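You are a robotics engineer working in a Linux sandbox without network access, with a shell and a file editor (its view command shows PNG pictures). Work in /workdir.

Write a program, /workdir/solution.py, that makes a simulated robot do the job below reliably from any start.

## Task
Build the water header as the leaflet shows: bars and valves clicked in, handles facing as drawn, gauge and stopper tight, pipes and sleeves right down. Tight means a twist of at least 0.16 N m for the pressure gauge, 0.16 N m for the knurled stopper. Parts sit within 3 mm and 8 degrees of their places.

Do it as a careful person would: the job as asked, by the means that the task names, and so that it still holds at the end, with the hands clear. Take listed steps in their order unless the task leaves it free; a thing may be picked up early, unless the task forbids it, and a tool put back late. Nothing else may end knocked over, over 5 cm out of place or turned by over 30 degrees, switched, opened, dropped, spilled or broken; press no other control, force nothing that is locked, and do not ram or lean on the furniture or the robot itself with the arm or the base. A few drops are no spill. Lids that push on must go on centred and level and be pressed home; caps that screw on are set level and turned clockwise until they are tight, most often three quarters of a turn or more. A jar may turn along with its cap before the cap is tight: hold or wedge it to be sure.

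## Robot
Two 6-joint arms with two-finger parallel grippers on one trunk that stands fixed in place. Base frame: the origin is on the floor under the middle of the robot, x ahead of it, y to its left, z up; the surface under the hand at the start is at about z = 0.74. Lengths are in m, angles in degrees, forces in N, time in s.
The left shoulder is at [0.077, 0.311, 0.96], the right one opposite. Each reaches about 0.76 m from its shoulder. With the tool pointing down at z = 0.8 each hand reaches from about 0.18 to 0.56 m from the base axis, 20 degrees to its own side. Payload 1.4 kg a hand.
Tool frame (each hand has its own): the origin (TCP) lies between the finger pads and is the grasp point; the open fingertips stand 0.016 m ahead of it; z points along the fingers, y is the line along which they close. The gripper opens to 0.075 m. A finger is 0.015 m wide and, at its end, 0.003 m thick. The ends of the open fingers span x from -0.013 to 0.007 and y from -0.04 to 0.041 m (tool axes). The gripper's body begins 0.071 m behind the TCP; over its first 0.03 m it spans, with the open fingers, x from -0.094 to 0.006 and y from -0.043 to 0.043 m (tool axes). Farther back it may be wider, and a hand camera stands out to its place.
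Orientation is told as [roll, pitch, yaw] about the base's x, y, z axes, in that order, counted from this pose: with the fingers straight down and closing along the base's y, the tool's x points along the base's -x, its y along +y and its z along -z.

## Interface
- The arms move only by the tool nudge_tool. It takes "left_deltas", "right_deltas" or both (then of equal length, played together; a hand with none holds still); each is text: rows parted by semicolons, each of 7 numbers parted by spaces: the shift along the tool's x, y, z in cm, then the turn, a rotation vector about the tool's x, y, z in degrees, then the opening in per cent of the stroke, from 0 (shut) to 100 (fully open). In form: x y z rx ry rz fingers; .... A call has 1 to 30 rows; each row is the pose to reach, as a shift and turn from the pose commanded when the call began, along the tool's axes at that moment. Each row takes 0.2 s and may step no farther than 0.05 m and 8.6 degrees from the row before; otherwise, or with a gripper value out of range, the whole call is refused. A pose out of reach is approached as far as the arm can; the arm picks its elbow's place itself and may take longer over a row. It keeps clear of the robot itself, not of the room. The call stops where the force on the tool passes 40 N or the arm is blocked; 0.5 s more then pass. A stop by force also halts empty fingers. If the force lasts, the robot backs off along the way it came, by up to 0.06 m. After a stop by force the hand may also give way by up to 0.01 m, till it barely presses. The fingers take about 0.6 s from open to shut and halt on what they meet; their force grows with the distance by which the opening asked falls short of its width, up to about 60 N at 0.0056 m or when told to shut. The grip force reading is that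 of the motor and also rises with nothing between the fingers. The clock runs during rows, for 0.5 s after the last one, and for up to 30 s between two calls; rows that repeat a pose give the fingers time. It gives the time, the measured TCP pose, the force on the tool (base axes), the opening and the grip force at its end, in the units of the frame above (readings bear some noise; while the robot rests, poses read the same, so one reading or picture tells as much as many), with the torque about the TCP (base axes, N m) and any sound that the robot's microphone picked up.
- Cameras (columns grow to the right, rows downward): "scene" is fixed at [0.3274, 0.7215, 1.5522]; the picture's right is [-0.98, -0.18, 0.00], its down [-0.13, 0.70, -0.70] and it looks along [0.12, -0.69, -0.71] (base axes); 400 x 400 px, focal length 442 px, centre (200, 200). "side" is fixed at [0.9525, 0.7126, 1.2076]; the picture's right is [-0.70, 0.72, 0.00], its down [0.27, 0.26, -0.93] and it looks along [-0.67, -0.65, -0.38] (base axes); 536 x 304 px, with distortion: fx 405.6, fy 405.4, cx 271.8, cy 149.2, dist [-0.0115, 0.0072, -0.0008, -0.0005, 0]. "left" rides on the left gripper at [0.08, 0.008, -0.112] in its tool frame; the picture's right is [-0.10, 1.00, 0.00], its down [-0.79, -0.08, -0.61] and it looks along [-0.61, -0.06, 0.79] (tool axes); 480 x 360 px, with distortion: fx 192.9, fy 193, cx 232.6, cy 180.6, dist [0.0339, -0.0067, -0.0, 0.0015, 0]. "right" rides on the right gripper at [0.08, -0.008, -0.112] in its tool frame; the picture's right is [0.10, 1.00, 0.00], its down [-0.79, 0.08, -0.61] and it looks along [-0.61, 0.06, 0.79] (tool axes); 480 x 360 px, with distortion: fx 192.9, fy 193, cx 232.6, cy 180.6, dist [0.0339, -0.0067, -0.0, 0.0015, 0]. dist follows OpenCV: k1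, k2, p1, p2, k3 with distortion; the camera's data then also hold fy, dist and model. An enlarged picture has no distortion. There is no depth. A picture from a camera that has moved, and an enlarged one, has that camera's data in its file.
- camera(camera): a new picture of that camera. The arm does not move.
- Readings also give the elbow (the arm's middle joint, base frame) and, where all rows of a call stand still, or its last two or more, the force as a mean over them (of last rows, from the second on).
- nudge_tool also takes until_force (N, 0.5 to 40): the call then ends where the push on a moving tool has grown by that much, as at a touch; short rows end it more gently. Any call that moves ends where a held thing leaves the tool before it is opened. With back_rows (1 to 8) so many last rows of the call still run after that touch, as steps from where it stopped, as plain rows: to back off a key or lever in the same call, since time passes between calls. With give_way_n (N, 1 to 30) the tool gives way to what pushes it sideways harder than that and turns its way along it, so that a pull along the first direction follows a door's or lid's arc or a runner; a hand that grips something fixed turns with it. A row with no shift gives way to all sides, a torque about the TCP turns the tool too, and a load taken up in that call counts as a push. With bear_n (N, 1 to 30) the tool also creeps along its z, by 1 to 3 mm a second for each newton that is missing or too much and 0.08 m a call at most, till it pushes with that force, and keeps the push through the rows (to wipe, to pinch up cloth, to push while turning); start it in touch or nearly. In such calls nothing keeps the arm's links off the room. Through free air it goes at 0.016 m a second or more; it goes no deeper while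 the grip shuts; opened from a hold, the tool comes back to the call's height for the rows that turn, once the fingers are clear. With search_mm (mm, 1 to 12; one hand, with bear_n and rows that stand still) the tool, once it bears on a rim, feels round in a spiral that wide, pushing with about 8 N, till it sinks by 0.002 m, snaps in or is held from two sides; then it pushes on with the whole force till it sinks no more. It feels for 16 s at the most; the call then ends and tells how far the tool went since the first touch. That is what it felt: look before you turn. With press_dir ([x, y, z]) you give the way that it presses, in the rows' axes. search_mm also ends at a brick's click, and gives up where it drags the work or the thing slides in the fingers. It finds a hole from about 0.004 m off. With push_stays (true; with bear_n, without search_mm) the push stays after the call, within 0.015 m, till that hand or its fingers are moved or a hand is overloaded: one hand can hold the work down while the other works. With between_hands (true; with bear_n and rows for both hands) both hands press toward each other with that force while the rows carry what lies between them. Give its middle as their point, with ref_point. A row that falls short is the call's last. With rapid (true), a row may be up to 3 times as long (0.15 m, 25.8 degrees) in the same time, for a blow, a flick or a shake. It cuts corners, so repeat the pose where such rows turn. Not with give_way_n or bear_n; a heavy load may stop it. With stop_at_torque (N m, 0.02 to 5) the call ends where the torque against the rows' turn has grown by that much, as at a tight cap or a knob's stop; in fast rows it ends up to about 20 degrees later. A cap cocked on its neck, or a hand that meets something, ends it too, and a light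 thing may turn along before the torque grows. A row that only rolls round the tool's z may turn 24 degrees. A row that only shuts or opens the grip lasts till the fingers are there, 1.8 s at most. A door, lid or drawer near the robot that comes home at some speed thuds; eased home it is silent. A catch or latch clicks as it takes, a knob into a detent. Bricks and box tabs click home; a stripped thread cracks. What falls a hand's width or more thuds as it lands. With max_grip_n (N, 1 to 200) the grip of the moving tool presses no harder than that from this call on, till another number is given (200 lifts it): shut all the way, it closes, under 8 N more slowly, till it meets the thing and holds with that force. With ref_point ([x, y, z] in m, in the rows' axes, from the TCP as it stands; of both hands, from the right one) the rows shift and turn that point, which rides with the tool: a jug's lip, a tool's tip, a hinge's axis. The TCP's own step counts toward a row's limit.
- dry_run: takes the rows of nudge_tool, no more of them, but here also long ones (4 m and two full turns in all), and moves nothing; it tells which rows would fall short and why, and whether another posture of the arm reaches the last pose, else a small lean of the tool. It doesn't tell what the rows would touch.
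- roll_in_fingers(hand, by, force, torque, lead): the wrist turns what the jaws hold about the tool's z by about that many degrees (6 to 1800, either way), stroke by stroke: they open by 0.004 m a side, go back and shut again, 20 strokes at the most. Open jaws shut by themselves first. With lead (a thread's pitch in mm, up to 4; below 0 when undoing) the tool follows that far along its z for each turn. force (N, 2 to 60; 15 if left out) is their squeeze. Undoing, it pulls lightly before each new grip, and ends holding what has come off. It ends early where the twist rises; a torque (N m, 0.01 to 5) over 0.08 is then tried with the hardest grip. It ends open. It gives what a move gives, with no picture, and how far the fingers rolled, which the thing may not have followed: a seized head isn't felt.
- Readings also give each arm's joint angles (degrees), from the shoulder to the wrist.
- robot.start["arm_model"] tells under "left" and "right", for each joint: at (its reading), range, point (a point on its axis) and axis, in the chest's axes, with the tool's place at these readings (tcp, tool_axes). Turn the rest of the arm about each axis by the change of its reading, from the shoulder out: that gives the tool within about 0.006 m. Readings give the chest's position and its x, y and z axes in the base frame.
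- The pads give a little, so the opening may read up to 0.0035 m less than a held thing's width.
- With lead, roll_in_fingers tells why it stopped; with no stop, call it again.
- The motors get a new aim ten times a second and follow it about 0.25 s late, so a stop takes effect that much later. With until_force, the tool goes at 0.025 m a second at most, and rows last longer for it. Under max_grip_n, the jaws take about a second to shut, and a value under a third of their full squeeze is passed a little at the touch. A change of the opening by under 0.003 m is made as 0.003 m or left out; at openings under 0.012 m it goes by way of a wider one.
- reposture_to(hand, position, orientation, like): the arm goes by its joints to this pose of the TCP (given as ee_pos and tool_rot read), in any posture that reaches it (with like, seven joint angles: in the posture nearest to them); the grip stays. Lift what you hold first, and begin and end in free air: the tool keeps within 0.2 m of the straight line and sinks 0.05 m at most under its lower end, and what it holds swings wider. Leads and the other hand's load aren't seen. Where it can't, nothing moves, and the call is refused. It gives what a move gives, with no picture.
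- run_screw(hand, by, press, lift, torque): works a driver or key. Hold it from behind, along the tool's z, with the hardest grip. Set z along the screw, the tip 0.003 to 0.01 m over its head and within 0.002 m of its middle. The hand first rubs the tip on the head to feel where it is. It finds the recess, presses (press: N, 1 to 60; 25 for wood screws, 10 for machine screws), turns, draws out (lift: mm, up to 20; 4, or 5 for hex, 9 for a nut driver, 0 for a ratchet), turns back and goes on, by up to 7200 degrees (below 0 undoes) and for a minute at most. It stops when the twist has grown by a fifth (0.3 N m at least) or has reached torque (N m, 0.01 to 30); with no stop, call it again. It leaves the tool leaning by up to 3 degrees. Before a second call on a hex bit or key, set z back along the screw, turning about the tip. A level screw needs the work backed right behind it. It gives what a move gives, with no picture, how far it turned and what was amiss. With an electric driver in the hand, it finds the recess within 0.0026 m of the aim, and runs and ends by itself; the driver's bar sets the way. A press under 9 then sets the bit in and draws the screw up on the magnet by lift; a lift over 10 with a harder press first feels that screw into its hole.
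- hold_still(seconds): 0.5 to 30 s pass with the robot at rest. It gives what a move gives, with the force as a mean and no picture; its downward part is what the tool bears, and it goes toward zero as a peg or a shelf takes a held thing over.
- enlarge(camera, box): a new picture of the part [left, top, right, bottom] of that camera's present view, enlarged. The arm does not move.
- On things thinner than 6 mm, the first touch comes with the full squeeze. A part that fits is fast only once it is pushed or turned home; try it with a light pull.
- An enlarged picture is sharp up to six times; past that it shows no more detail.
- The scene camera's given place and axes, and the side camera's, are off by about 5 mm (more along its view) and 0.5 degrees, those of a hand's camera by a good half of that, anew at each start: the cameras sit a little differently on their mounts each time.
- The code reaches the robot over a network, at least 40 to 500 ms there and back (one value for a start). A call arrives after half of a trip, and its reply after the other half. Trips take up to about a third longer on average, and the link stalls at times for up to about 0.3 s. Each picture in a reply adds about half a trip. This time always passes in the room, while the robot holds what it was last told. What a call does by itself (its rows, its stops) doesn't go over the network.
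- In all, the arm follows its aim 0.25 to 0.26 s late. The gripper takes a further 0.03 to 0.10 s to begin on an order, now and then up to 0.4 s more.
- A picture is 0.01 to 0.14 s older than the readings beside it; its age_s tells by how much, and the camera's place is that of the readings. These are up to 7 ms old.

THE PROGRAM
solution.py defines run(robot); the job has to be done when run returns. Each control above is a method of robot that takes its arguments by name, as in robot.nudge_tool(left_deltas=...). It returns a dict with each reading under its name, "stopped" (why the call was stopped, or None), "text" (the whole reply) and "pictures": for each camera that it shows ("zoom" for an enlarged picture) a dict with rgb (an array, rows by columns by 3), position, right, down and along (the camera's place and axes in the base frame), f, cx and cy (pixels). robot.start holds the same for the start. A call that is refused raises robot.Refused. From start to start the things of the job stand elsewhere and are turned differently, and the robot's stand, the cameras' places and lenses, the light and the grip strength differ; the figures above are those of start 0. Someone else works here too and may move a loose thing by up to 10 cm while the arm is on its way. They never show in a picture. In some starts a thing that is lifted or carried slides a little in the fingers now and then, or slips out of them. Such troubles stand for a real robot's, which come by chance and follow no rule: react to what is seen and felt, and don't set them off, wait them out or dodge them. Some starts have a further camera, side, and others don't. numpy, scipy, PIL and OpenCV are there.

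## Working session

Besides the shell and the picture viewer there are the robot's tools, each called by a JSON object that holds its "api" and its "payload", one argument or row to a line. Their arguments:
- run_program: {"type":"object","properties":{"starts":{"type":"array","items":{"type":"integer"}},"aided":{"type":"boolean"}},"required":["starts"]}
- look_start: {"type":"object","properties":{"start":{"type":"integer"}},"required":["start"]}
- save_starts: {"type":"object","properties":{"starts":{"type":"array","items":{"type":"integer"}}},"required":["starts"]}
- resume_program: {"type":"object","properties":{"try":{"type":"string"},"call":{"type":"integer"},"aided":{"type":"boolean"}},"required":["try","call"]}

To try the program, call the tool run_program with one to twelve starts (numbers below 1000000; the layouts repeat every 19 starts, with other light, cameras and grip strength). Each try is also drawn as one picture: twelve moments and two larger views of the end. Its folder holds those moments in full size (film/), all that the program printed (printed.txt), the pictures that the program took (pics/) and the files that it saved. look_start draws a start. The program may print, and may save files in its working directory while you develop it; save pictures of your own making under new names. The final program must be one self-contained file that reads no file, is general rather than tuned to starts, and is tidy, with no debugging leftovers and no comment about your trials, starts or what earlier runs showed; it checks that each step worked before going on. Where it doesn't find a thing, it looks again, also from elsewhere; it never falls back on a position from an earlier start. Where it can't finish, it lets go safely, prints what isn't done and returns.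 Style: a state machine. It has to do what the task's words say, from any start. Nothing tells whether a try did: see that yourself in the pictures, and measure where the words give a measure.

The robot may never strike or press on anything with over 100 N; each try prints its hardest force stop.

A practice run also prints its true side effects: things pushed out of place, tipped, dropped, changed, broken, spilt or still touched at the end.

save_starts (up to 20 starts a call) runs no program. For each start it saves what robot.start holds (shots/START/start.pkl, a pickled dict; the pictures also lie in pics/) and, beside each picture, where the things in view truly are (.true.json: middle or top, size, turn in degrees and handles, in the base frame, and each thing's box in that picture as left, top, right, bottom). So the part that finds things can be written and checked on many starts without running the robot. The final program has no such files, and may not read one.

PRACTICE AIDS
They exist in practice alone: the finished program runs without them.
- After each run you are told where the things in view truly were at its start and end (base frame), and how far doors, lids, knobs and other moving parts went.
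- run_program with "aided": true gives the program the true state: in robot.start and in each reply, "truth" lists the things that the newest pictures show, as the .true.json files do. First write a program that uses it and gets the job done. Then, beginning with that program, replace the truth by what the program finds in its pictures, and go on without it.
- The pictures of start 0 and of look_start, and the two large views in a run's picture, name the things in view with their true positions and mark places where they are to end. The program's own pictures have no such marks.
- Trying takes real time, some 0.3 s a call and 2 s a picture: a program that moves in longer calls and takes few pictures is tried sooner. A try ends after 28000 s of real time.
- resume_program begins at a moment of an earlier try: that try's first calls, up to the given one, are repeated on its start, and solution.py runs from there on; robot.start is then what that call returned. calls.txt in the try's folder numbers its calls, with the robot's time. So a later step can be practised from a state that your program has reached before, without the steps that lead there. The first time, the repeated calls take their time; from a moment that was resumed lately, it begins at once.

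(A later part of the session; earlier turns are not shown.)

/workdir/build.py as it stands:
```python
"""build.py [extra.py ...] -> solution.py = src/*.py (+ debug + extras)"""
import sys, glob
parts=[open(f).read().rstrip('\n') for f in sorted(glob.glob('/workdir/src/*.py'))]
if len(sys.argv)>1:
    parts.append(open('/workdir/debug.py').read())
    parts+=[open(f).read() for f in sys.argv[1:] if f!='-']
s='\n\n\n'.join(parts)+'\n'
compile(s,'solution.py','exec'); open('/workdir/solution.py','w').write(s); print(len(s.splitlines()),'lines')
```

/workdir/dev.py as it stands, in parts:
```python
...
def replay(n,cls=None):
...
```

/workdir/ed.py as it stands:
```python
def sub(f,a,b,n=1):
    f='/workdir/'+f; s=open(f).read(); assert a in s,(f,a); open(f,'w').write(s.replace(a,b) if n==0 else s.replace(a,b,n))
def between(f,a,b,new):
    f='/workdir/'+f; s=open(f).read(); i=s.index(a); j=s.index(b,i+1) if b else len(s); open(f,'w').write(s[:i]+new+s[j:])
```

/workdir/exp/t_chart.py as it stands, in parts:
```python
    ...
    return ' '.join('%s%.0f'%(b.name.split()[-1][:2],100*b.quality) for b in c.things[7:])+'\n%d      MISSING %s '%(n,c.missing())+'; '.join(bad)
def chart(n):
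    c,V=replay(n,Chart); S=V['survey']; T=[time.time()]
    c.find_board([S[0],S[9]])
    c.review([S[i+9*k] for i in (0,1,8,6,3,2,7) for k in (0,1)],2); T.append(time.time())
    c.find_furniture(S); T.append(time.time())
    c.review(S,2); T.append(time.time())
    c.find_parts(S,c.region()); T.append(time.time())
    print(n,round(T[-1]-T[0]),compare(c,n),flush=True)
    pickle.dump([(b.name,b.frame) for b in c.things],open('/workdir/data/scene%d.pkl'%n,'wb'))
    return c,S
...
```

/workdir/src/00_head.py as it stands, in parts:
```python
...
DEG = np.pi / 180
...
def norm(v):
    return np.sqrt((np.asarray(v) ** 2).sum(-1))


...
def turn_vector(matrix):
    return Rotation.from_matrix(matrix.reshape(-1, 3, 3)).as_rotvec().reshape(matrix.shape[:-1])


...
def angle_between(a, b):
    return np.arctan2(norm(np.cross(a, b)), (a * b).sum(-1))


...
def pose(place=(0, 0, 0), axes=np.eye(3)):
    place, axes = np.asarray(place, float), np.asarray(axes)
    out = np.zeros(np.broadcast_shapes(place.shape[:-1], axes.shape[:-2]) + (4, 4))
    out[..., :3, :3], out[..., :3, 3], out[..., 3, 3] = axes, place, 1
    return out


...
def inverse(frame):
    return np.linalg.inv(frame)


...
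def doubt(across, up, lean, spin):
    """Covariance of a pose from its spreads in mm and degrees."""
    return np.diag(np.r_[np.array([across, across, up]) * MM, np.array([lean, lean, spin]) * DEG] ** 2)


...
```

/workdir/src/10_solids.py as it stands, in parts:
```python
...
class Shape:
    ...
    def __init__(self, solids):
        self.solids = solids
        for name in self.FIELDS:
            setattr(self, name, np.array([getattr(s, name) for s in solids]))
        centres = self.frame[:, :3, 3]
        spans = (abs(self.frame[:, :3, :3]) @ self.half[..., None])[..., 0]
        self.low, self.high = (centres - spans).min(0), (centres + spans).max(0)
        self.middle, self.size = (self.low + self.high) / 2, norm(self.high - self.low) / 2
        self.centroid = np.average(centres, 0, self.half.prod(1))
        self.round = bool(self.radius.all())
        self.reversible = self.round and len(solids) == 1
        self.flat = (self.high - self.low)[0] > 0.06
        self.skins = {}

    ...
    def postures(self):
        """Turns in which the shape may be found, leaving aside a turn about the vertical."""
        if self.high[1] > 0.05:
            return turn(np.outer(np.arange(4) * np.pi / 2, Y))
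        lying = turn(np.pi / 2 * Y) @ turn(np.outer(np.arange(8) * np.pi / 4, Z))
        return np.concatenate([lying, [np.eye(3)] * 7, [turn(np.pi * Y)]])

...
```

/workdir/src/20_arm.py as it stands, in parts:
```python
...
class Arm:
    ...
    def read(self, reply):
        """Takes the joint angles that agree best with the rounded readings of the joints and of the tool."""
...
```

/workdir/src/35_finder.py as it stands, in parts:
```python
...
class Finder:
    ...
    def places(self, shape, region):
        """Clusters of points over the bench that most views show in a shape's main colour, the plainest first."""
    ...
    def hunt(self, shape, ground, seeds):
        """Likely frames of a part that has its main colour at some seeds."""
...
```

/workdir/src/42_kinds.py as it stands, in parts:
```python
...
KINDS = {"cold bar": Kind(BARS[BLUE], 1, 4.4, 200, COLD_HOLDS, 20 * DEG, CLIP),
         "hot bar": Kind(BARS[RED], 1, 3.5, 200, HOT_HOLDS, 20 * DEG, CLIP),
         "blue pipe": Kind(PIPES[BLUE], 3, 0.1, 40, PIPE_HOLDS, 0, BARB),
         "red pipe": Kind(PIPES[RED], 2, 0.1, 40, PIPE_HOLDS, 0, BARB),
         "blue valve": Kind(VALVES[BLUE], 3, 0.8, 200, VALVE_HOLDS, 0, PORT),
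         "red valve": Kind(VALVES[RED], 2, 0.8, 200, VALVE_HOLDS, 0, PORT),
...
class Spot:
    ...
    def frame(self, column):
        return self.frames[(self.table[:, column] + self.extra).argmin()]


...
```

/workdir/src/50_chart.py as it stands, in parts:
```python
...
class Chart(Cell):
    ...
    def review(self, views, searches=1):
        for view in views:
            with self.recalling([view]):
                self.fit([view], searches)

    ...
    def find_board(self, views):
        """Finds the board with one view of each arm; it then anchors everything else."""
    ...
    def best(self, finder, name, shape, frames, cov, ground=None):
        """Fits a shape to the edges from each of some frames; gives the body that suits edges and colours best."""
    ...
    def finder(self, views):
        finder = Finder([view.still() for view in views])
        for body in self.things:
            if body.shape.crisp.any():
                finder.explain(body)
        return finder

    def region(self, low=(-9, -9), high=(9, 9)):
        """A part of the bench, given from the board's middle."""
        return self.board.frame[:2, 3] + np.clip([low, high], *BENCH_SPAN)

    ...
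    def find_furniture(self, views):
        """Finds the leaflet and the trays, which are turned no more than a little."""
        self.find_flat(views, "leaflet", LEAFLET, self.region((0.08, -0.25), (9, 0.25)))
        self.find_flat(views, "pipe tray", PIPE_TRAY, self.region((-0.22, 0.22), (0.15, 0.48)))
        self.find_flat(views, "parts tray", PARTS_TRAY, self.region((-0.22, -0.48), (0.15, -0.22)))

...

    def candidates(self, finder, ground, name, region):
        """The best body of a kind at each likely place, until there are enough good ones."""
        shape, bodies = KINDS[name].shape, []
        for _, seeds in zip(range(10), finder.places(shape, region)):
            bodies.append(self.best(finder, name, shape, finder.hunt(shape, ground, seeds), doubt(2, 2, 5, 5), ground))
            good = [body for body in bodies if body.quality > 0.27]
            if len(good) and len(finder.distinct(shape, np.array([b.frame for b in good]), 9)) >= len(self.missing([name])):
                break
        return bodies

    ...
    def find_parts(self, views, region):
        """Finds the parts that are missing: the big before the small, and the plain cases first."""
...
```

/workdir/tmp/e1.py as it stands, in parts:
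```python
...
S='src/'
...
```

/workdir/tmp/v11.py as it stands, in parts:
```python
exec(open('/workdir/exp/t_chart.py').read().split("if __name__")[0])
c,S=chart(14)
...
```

```bash
cd /workdir; cat T; cat exp/t_mock.py | head -60; (/usr/bin/time -v python exp/t_mock.py 11 2>&1 | grep -v "^\s*\(Swaps\|File\|Socket\|Signals\|Page\|Average\|Major\|Minor\|Volunt\|Involunt\)" | tail -25)
```

```text
#!/bin/bash
# T script args... : runs the script on two cores, splitting the args
export OMP_NUM_THREADS=1 OPENBLAS_NUM_THREADS=1 OPENCV_FOR_THREADS_NUM=1
s=$1; shift; A=(); B=(); i=0
for x in ${@:-$(seq 0 18)}; do if ((i%2)); then B+=($x); else A+=($x); fi; i=$((i+1)); done
(python $s ${A[@]} 2>&1 > /workdir/tmp/o1.txt) & (python $s ${B[@]} 2>&1 > /workdir/tmp/o2.txt); wait
cat /workdir/tmp/o1.txt /workdir/tmp/o2.txt | sort -s -n -k1,1
"""offline smoke test of the state machine: ideal arms, no vision"""
src=open('/workdir/exp/t_plan.py').read(); exec(src[:src.index('def job(n)')]); with_debug(); os.chdir('/workdir/tmp')
checkpoint=lambda *a:None
class Mock:
    class Refused(Exception): pass
    def __init__(s,start):
        s.q={h:Arm(h,start).q for h in HANDS}; s.cmd={h:tool_frame(h,s.q[h]) for h in HANDS}; s.w={h:.075 for h in HANDS}; s.t=0; s.start=with_pics(s.reply()); s.strokes=0
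    def reply(s,text=''):
        r={'stopped':None,'text':text,'time_s':s.t}
        for h in HANDS:
            q=s.q[h]; T=tool_frame(h,q); side=-1 if h=='left' else 1
            r[h+'_joint angles']=np.insert(q/DEG*[side,1,1,1,side,side]+[0,0,0,0,90,0],2,0); r[h+'_ee_pos']=T[:3,3]
            r[h+'_tool_rot']=Rotation.from_matrix(T[:3,:3]@DOWN).as_euler('xyz',degrees=True); r[h+'_gripper_width']=s.w[h]; r[h+'_ft_force']=[0,0,0]
            r[h+'_torque']=[0,0,.1+.3*(getattr(s,'strokes',0)%8>5 and J.state is State.FASTEN)]
        return r
    def nudge_tool(s,left_deltas=None,right_deltas=None,**k):
        h='left' if left_deltas else 'right'; rows=np.array([r.split() for r in (left_deltas or right_deltas).split(';')],float); T0=s.cmd[h]; s.t+=.2*len(rows)+.7
        assert np.isfinite(rows).all() and len(rows)<=30
        for r in rows:
            s.cmd[h]=T0@pose(r[:3]/100,turn(r[3:6]*DEG)); a=joint_angles(h,s.cmd[h]); s.q[h]=np.clip(s.q[h],a-DRAG,a+DRAG)
        if rows[-1,6]==0 and s.w[h]>J.move.width and J.state is State.FASTEN: s.strokes+=1
        s.w[h]=rows[-1,6]*.00075 or J.move.width-.0015
        return s.reply('heard: snap' if J.state is State.FASTEN else '')
    def reposture_to(s,hand,**k): s.cmd[hand]=tool_frame(hand,s.q[hand]); return s.reply()
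def ffit(s,views,*a,**k):
    for b in s.things: b.support,b.seen=(.8,.2) if RNG.random()>FAIL else (.1,.2)
    if s.state is State.ENTER and s.seat.depth(s.move.part)>-.004 and s.seat.depth(s.move.part)<.012: s.move.part.frame=s.seat.target(s.move.part,.005)
    if s.state is State.CHECK: s.seat.part.frame=s.seat.target(s.seat.part,s.seat.fitting.depth)
Hands.has_slid=lambda *a:False; Cell.fit=ffit; Cell.snap=lambda s,a,b=None:None; Cell.zoom=lambda s,a,p:np.vstack(p).mean()
def ffind(s,views,region):
    for b in ALL:
        if b not in s.things: s.things.append(b)
Chart.find_parts=ffind
def fsurvey(s):
    for a in s.arms: s.park(a)
    return State.CHOOSE
Job.on_survey=fsurvey
FAIL=float(os.environ.get('FAIL',0)); out=[]; log=lambda *a:out.append(' '.join(map(str,a)))
for n in map(int,sys.argv[1:]):
    c=scene(n); m=Mock(c.robot.start); J=Job(m); J.things=c.things; J.board=c.board; J.seats=leaflet(c.board); J.state=State.CHOOSE; ALL=list(J.things); t0=time.time(); out.clear()
    for b in J.things[7:]: b.cov=doubt(1,1,1,1); b.quality=.5
    try:
        while J.state is not State.DONE: J.step()
    except Exception: print(traceback.format_exc(),'\n'.join(out[-5:]))
    open('mock%d.txt'%n,'w').write('\n'.join(out))
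    print(n,'done',sum(s.done for s in J.seats),'setbacks',J.setbacks,'sim %.0f real %.0f'%(m.t,time.time()-t0),flush=True)
bash: line 180: /usr/bin/time: No such file or directory
```

```bash
cd /workdir; time ./T exp/t_chart.py $(seq 0 18) 2>&1 | tail -60 | cut -c1-200
```

```text
0 27 ba44 ba42 pi62 pi56 pi54 pi51 pi47 ga51 st58 va39 va39 va40 va37 va38 sl31 sl33 sl30 sl27 sl24
0      MISSING [] 
1 31 ba38 ba34 pi60 pi60 pi41 pi40 pi38 ga53 va47 va37 va31 va30 va30 sl33 sl32 st27 sl29 sl17 sl17
1      MISSING [] sleeve e4 dz3 tilt 34/90 q0.17; sleeve e1 dz2 tilt 14/0 q0.17
2 25 ba42 ba35 pi67 pi50 pi52 pi51 pi48 ga55 va47 va37 st59 va41 va43 va34 sl48 sl45 sl44 sl43 sl41
2      MISSING [] 
3 25 ba42 ba41 pi62 pi60 pi52 pi44 pi45 va49 ga53 va47 va43 va39 va35 st36 sl31 sl24 sl27 sl26 sl24
3      MISSING [] 
4 24 ba47 ba42 pi65 pi65 pi47 pi50 pi43 ga48 st56 va40 va32 va31 va29 va26 sl37 sl33 sl34 sl29 sl30
4      MISSING [] 
5 31 ba49 ba49 pi68 pi64 pi60 pi55 pi48 ga46 va49 va41 va40 va36 va35 sl38 sl33 st37 sl31 sl27 sl32
5      MISSING [] 
6 25 ba51 ba51 pi69 pi66 pi55 pi56 pi59 ga55 va49 va39 va43 va35 va41 st47 sl40 sl39 sl36 sl35 sl32
6      MISSING [] 
7 52 ba39 pi64 pi58 pi46 pi45 pi39 ga51 va48 va35 va37 va38 sl43 sl37 sl35 sl30 sl29 ba21 va23 st35
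7      MISSING [] cold bar e16 dz-3 tilt 106/67 q0.21
8 37 ba27 ba30 pi55 pi52 pi31 pi31 pi26 ga42 va37 va35 st45 va34 va31 va22 sl32 sl34 sl25 sl26 sl26
8      MISSING [] 
9 32 ba39 ba39 pi56 pi56 pi37 pi40 pi33 ga50 st55 va34 va31 va29 va24 va24 sl33 sl30 sl26 sl25 sl24
9      MISSING [] sleeve e1 dz1 tilt 90/0 q0.24
10 24 ba42 ba45 pi67 pi60 pi50 pi52 pi50 ga56 va42 st54 va39 va33 va33 sl33 sl33 sl33 sl32 va27 sl28
10      MISSING [] sleeve e4 dz3 tilt 25/0 q0.28
11 31 ba46 ba43 pi69 pi64 pi55 pi55 pi40 ga52 va46 va40 va40 st56 va37 va33 sl43 sl28 sl28 sl24 sl21
11      MISSING [] 
12 30 ba45 ba42 pi62 pi49 pi47 pi44 pi41 ga35 va41 va31 va32 va31 sl43 st40 va26 sl35 sl36 sl35 sl32
12      MISSING [] 
13 27 ba40 ba39 pi69 pi69 pi58 pi54 pi60 ga56 va51 va42 va38 va40 va33 st45 sl36 sl35 sl34 sl34 sl23
13      MISSING [] 
14 30 ba51 ba50 pi66 pi64 pi53 pi52 pi49 ga57 va51 st68 va52 va48 va42 va40 sl35 sl36 sl32 sl29
14      MISSING ['sleeve'] 
15 35 ba41 ba22 pi65 pi57 pi46 pi40 pi40 ga33 st56 va38 va32 va33 va34 va30 sl37 sl34 sl24 sl23 sl22
15      MISSING [] cold bar e13 dz-1 tilt 98/101 q0.22
16 45 ba39 ba34 pi59 pi60 pi44 pi31 pi25 st54 va31 va31 va29 va24 sl32 va23 sl25 sl28 sl29 sl22 ga14
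16      MISSING [] 
17 28 ba40 ba38 pi64 pi61 pi52 pi47 pi47 ga51 st65 va38 va44 va39 va35 va31 sl34 sl31 sl29 sl29 sl27
17      MISSING [] 
18 32 ba30 ba33 pi56 pi51 pi33 pi29 pi28 ga48 va50 va41 va35 va36 va33 sl31 sl34 sl33 sl32 st32 sl25
18      MISSING [] 
real	5m8.610s
user	10m2.013s
sys	0m0.540s
```

```bash
cd /workdir; cat > exp/t_bars.py <<'EOF'
src=open('/workdir/exp/t_chart.py').read(); exec(src[:src.index('def chart(n)')])
for n in map(int,sys.argv[1:]):
    c,V=replay(n,Chart); S=V['survey']
    c.find_board([S[0],S[9]])
    c.review([S[i+9*k] for i in (0,1,8,6,3,2,7) for k in (0,1)],2); c.find_furniture(S); c.review(S,2)
    base=list(c.things); keep=dict(KINDS); out=[]
    real=c.missing
    c.missing=lambda names=KINDS:[x for x in real(names) if 'bar' in x]
    t0=time.time()
    for seed in range(8):
        c.things=list(base); c.find_parts(S,c.region())
        out.append([(b.name,b.middle,b.quality,angle_between(b.frame[:3,2],Z)/DEG) for b in c.things[7:]+c.things[len(base):7]])
    s=''
    for name in ('cold bar','hot bar'):
        rows=[r for o in out for r in o if r[0]==name]; best=max(rows,key=lambda r:r[2])
        s+=' | '+name+' '+' '.join('%.0f/q%.0f'%(norm(r[1]-best[1])*1e3,100*r[2]) for r in rows)
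    print(n,'%.1fs'%((time.time()-t0)/8),s,flush=True)
EOF
time ./T exp/t_bars.py $(seq 0 18) | cut -c1-220
```

```text
0 5.9s  | cold bar 0/q42 0/q42 0/q43 0/q42 0/q42 0/q42 0/q42 0/q42 | hot bar 0/q44 0/q44 0/q44 0/q44 0/q44 0/q44 0/q44 0/q44
1 2.8s  | cold bar 0/q38 0/q38 0/q38 0/q38 0/q38 0/q38 0/q38 0/q38 | hot bar 0/q34 0/q34 0/q34 0/q34 0/q34 0/q34 0/q34 0/q34
2 4.6s  | cold bar 0/q36 0/q36 0/q35 0/q36 0/q36 0/q36 0/q36 0/q35 | hot bar 0/q42 0/q42 0/q42 0/q42 0/q42 0/q42 0/q42 0/q42
3 4.4s  | cold bar 0/q43 0/q43 0/q43 0/q43 0/q43 0/q43 0/q43 0/q42 | hot bar 0/q41 0/q41 0/q41 0/q42 0/q41 0/q42 0/q41 0/q41
4 2.7s  | cold bar 0/q41 0/q41 0/q41 0/q41 0/q41 0/q41 0/q41 0/q41 | hot bar 0/q46 0/q46 0/q46 0/q46 0/q46 0/q46 0/q46 0/q46
5 5.5s  | cold bar 0/q49 0/q49 0/q49 15/q30 0/q50 15/q30 0/q49 0/q49 | hot bar 0/q49 0/q49 0/q49 0/q49 0/q49 0/q49 0/q49 0/q49
6 3.5s  | cold bar 0/q51 0/q51 0/q51 0/q51 0/q51 0/q51 0/q51 0/q51 | hot bar 15/q32 0/q51 0/q51 15/q32 0/q51 0/q50 0/q50 0/q51
7 12.5s  | cold bar 15/q19 16/q21 15/q17 0/q33 16/q21 16/q19 16/q21 16/q21 | hot bar 0/q39 0/q39 0/q39 0/q39 0/q39 0/q39 0/q39 0/q39
8 10.1s  | cold bar 0/q30 0/q30 0/q30 0/q30 0/q30 0/q30 0/q30 0/q30 | hot bar 0/q27 0/q27 0/q27 0/q27 0/q27 0/q27 0/q27 0/q27
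9 6.7s  | cold bar 0/q39 0/q40 0/q39 0/q40 0/q40 0/q39 2/q35 5/q24 | hot bar 0/q39 0/q39 0/q39 0/q39 0/q39 0/q39 0/q39 0/q39
10 3.4s  | cold bar 0/q46 0/q46 0/q46 0/q46 0/q46 0/q46 0/q46 0/q46 | hot bar 0/q42 0/q42 0/q42 0/q42 0/q42 0/q42 0/q42 0/q42
11 6.7s  | cold bar 0/q42 0/q42 0/q42 0/q42 0/q42 0/q42 0/q42 0/q42 | hot bar 0/q46 0/q46 0/q46 0/q46 0/q46 0/q46 0/q46 0/q46
12 6.0s  | cold bar 0/q45 0/q45 0/q45 0/q45 0/q45 0/q45 0/q45 0/q45 | hot bar 0/q41 0/q41 0/q41 0/q41 0/q41 0/q41 0/q41 0/q41
13 3.7s  | cold bar 0/q39 0/q39 0/q39 0/q39 0/q39 0/q39 0/q39 0/q39 | hot bar 0/q40 0/q43 0/q40 0/q43 0/q40 0/q43 0/q40 0/q43
14 3.5s  | cold bar 0/q51 0/q51 0/q51 0/q54 0/q51 0/q51 0/q51 0/q51 | hot bar 0/q51 0/q51 0/q51 0/q50 0/q51 0/q51 0/q51 0/q51
15 10.1s  | cold bar 6/q28 11/q22 11/q21 11/q22 8/q24 14/q21 0/q38 11/q21 | hot bar 0/q41 0/q41 0/q42 0/q42 0/q41 0/q41 0/q42 0/q42
16 6.1s  | cold bar 0/q34 0/q34 0/q34 0/q34 0/q34 0/q34 0/q34 0/q34 | hot bar 0/q39 0/q39 0/q39 0/q39 0/q39 0/q39 0/q39 0/q39
17 3.0s  | cold bar 0/q41 0/q41 0/q41 0/q41 0/q41 0/q41 0/q41 0/q41 | hot bar 0/q38 0/q38 0/q38 0/q38 0/q38 0/q38 0/q38 0/q38
18 6.7s  | cold bar 0/q30 0/q30 0/q30 0/q30 0/q30 0/q30 0/q30 0/q30 | hot bar 0/q33 0/q33 0/q33 0/q32 0/q33 0/q33 0/q32 0/q33
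real	9m14.025s
user	18m2.041s
sys	0m0.461s
```

```bash
cd /workdir; grep -n "BARS\|def bar\|BAR_HALF\|def port_places" -A0 src/15_shapes.py; sed -n '/^def port_places/,/^BARS/p' src/15_shapes.py; cat > exp/t_bars2.py <<'EOF'
src=open('/workdir/exp/t_chart.py').read(); exec(src[:src.index('def chart(n)')])
for n in map(int,sys.argv[1:]):
    c,V=replay(n,Chart); S=V['survey']
    c.find_board([S[0],S[9]])
    c.review([S[i+9*k] for i in (0,1,8,6,3,2,7) for k in (0,1)],2); c.find_furniture(S); c.review(S,2)
    base=list(c.things); keep=dict(KINDS); out=[]
    real=c.missing
    c.missing=lambda names=KINDS:[x for x in real(names) if 'bar' in x]
    for seed in range(8):
        c.things=list(base); c.find_parts(S,c.region())
        out+=c.things[len(base):]
    for name in ('cold bar','hot bar'):
        rows=[b for b in out if b.name==name]; best=max(rows,key=lambda b:b.quality)
        for b in rows:
            if b.quality<best.quality-.05:
                rel=inverse(best.frame)@b.frame
                print(n,name,'q%.2f/%.2f sup %.2f/%.2f'%(b.quality,best.quality,b.support,best.support),(rel[:3,3]*1e3).round(0),(turn_vector(rel[:3,:3])/DEG).round(0),flush=True)
EOF
time ./T exp/t_bars2.py 5 6 7 15 9 8| cut -c1-220
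```

```text
3:BAR_HALF = {BLUE: 110, RED: 85}
--
12:    for colour, half in BAR_HALF.items():
--
22:def port_places(colour):
23:    return np.arange(BAR_HALF[colour] - 25, 50 - BAR_HALF[colour], -50)
--
26:def bar_shape(colour):
27:    half = BAR_HALF[colour]
--
44:BARS = {colour: bar_shape(colour) for colour in (RED, BLUE)}
def port_places(colour):
    return np.arange(BAR_HALF[colour] - 25, 50 - BAR_HALF[colour], -50)


def bar_shape(colour):
    half = BAR_HALF[colour]
    return Shape([box(BRASS, (-13.2, 13.2), (0.7 - half, half - 0.7), (-13.1, 13.3)),
                  rod(BRASS, 9.1, (half, half + 10), Y), rod(colour, 11.4, (half + 10, half + 25), Y),
                  box(colour, (-14.3, 14.3), (-25, 25), (-8, 8), 0.5),
                  nut(STEEL, 22.1, (14.3, 28), 30 - half), nut(SHADE, 11.7, (28, 28.1), 30 - half)]
                 + [rod(BRASS, 12.05, (14.3, 27.8), at=(0, y, 0), bore=8.1) for y in port_places(colour)])


def valve_shape(colour):
    return Shape([rod(COPPER, 7.88, (0, 13.1)), nut(BRASS, 21.6, (13.1, 19.3)),
                  rod(BRASS, 12, (19.3, 42.8), crisp=0.6), rod(BRASS, 11.45, (42.8, 47.2)),
                  rod(BRASS, 5.6, (47.2, 65)), rod(BRASS, 4.5, (65, 67.2), crisp=0.5),
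                  rod(STEEL, 4, (-18.8, -10), X, (0, 0, 31.7), crisp=0.5),
                  box(colour, (-23, -18.8), (-13.6, 13.6), (26.9, 36.5))])


BOARD = board_shape()
BARS = {colour: bar_shape(colour) for colour in (RED, BLUE)}
5 cold bar q0.30/0.50 sup 0.47/0.65 [-0. -0.  0.] [  0. 180.   0.]
6 hot bar q0.32/0.51 sup 0.48/0.64 [ 0. -0.  0.] [  -0. -179.    0.]
7 cold bar q0.28/0.35 sup 0.41/0.49 [ 0.  0. -2.] [ -0. -10.  -0.]
real	3m12.563s
user	6m2.409s
sys	0m0.420s
```

```bash
cd /workdir; cat > tmp/e.py <<'EOF'
from ed import *
between('src/50_chart.py','    def candidates(self, finder, ground, name, region):','            good = [body','''    def candidates(self, finder, ground, name, region):
        """The best body of a kind at each likely place, until there are enough good ones; a bar is tried on all its sides."""
        shape, bodies, cov = KINDS[name].shape, [], doubt(2, 2, 5, 5)
        for _, seeds in zip(range(10), finder.places(shape, region)):
            body = self.best(finder, name, shape, finder.hunt(shape, ground, seeds), cov, ground)
            if shape.long and body.quality > 0.1:
                body = self.best(finder, name, shape, body.frame @ pose(axes=shape.postures), cov, ground)
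            bodies.append(body)
''')
sub('src/10_solids.py','''        self.flat = (self.high - self.low)[0] > 0.06
''','''        self.flat, self.long = (self.high - self.low)[0] > 0.06, self.high[1] > 0.05
''')
sub('src/10_solids.py','if self.high[1] > 0.05:','if self.long:')
EOF
PYTHONPATH=. python tmp/e.py; time ./T exp/t_bars.py 5 6 7 15 9 8 | cut -c1-220
```

```text
5 6.9s  | cold bar 0/q50 0/q49 0/q49 0/q49 0/q50 0/q49 0/q50 0/q49 | hot bar 0/q49 0/q49 0/q49 0/q49 0/q49 0/q49 0/q49 0/q49
6 5.0s  | cold bar 0/q51 0/q51 0/q51 0/q51 0/q51 0/q51 0/q51 0/q51 | hot bar 0/q51 0/q51 0/q51 0/q51 0/q51 0/q51 0/q51 0/q51
7 7.0s  | cold bar 0/q36 1/q33 1/q33 1/q33 0/q36 1/q33 1/q33 1/q33 | hot bar 0/q39 0/q39 0/q39 0/q39 0/q39 0/q39 0/q39 0/q39
8 11.5s  | cold bar 0/q31 0/q31 0/q31 0/q31 0/q31 0/q31 0/q31 0/q31 | hot bar 0/q26 0/q26 0/q26 0/q26 0/q26 0/q26 0/q26 0/q26
9 6.8s  | cold bar 0/q39 0/q39 0/q39 0/q40 0/q39 0/q39 0/q40 0/q39 | hot bar 0/q39 0/q38 0/q38 0/q38 0/q39 0/q38 0/q38 0/q39
15 9.3s  | cold bar 0/q42 0/q42 0/q42 0/q42 0/q42 0/q42 1/q37 0/q43 | hot bar 1/q40 0/q41 0/q41 0/q41 0/q41 0/q42 0/q41 0/q42
real	4m4.621s
user	7m23.491s
sys	0m0.536s
```

```bash
cd /workdir; python build.py; python tmp/unused.py; python -c "import ast;ast.parse(open('solution.py').read())"; wc solution.py; awk 'length>130' solution.py | wc -l; cp -r src bak/053; cp solution.py bak/053_solution.py; df -h /workdir | tail -1; free -m
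```

```text
3043 lines
once: []
attr stored never loaded: []
longest line 130 lines 3043
['            print("setback:", setback)', '        print("not done: " + ", ".join(undone) if undone else "the header is built")']
  3043  18647 153306 solution.py
0
/dev/vda        252G   14G   68G  17% /
               total        used        free      shared  buff/cache   available
Mem:            3984         422        3282          13         563        3562
Swap:              0           0           0
```

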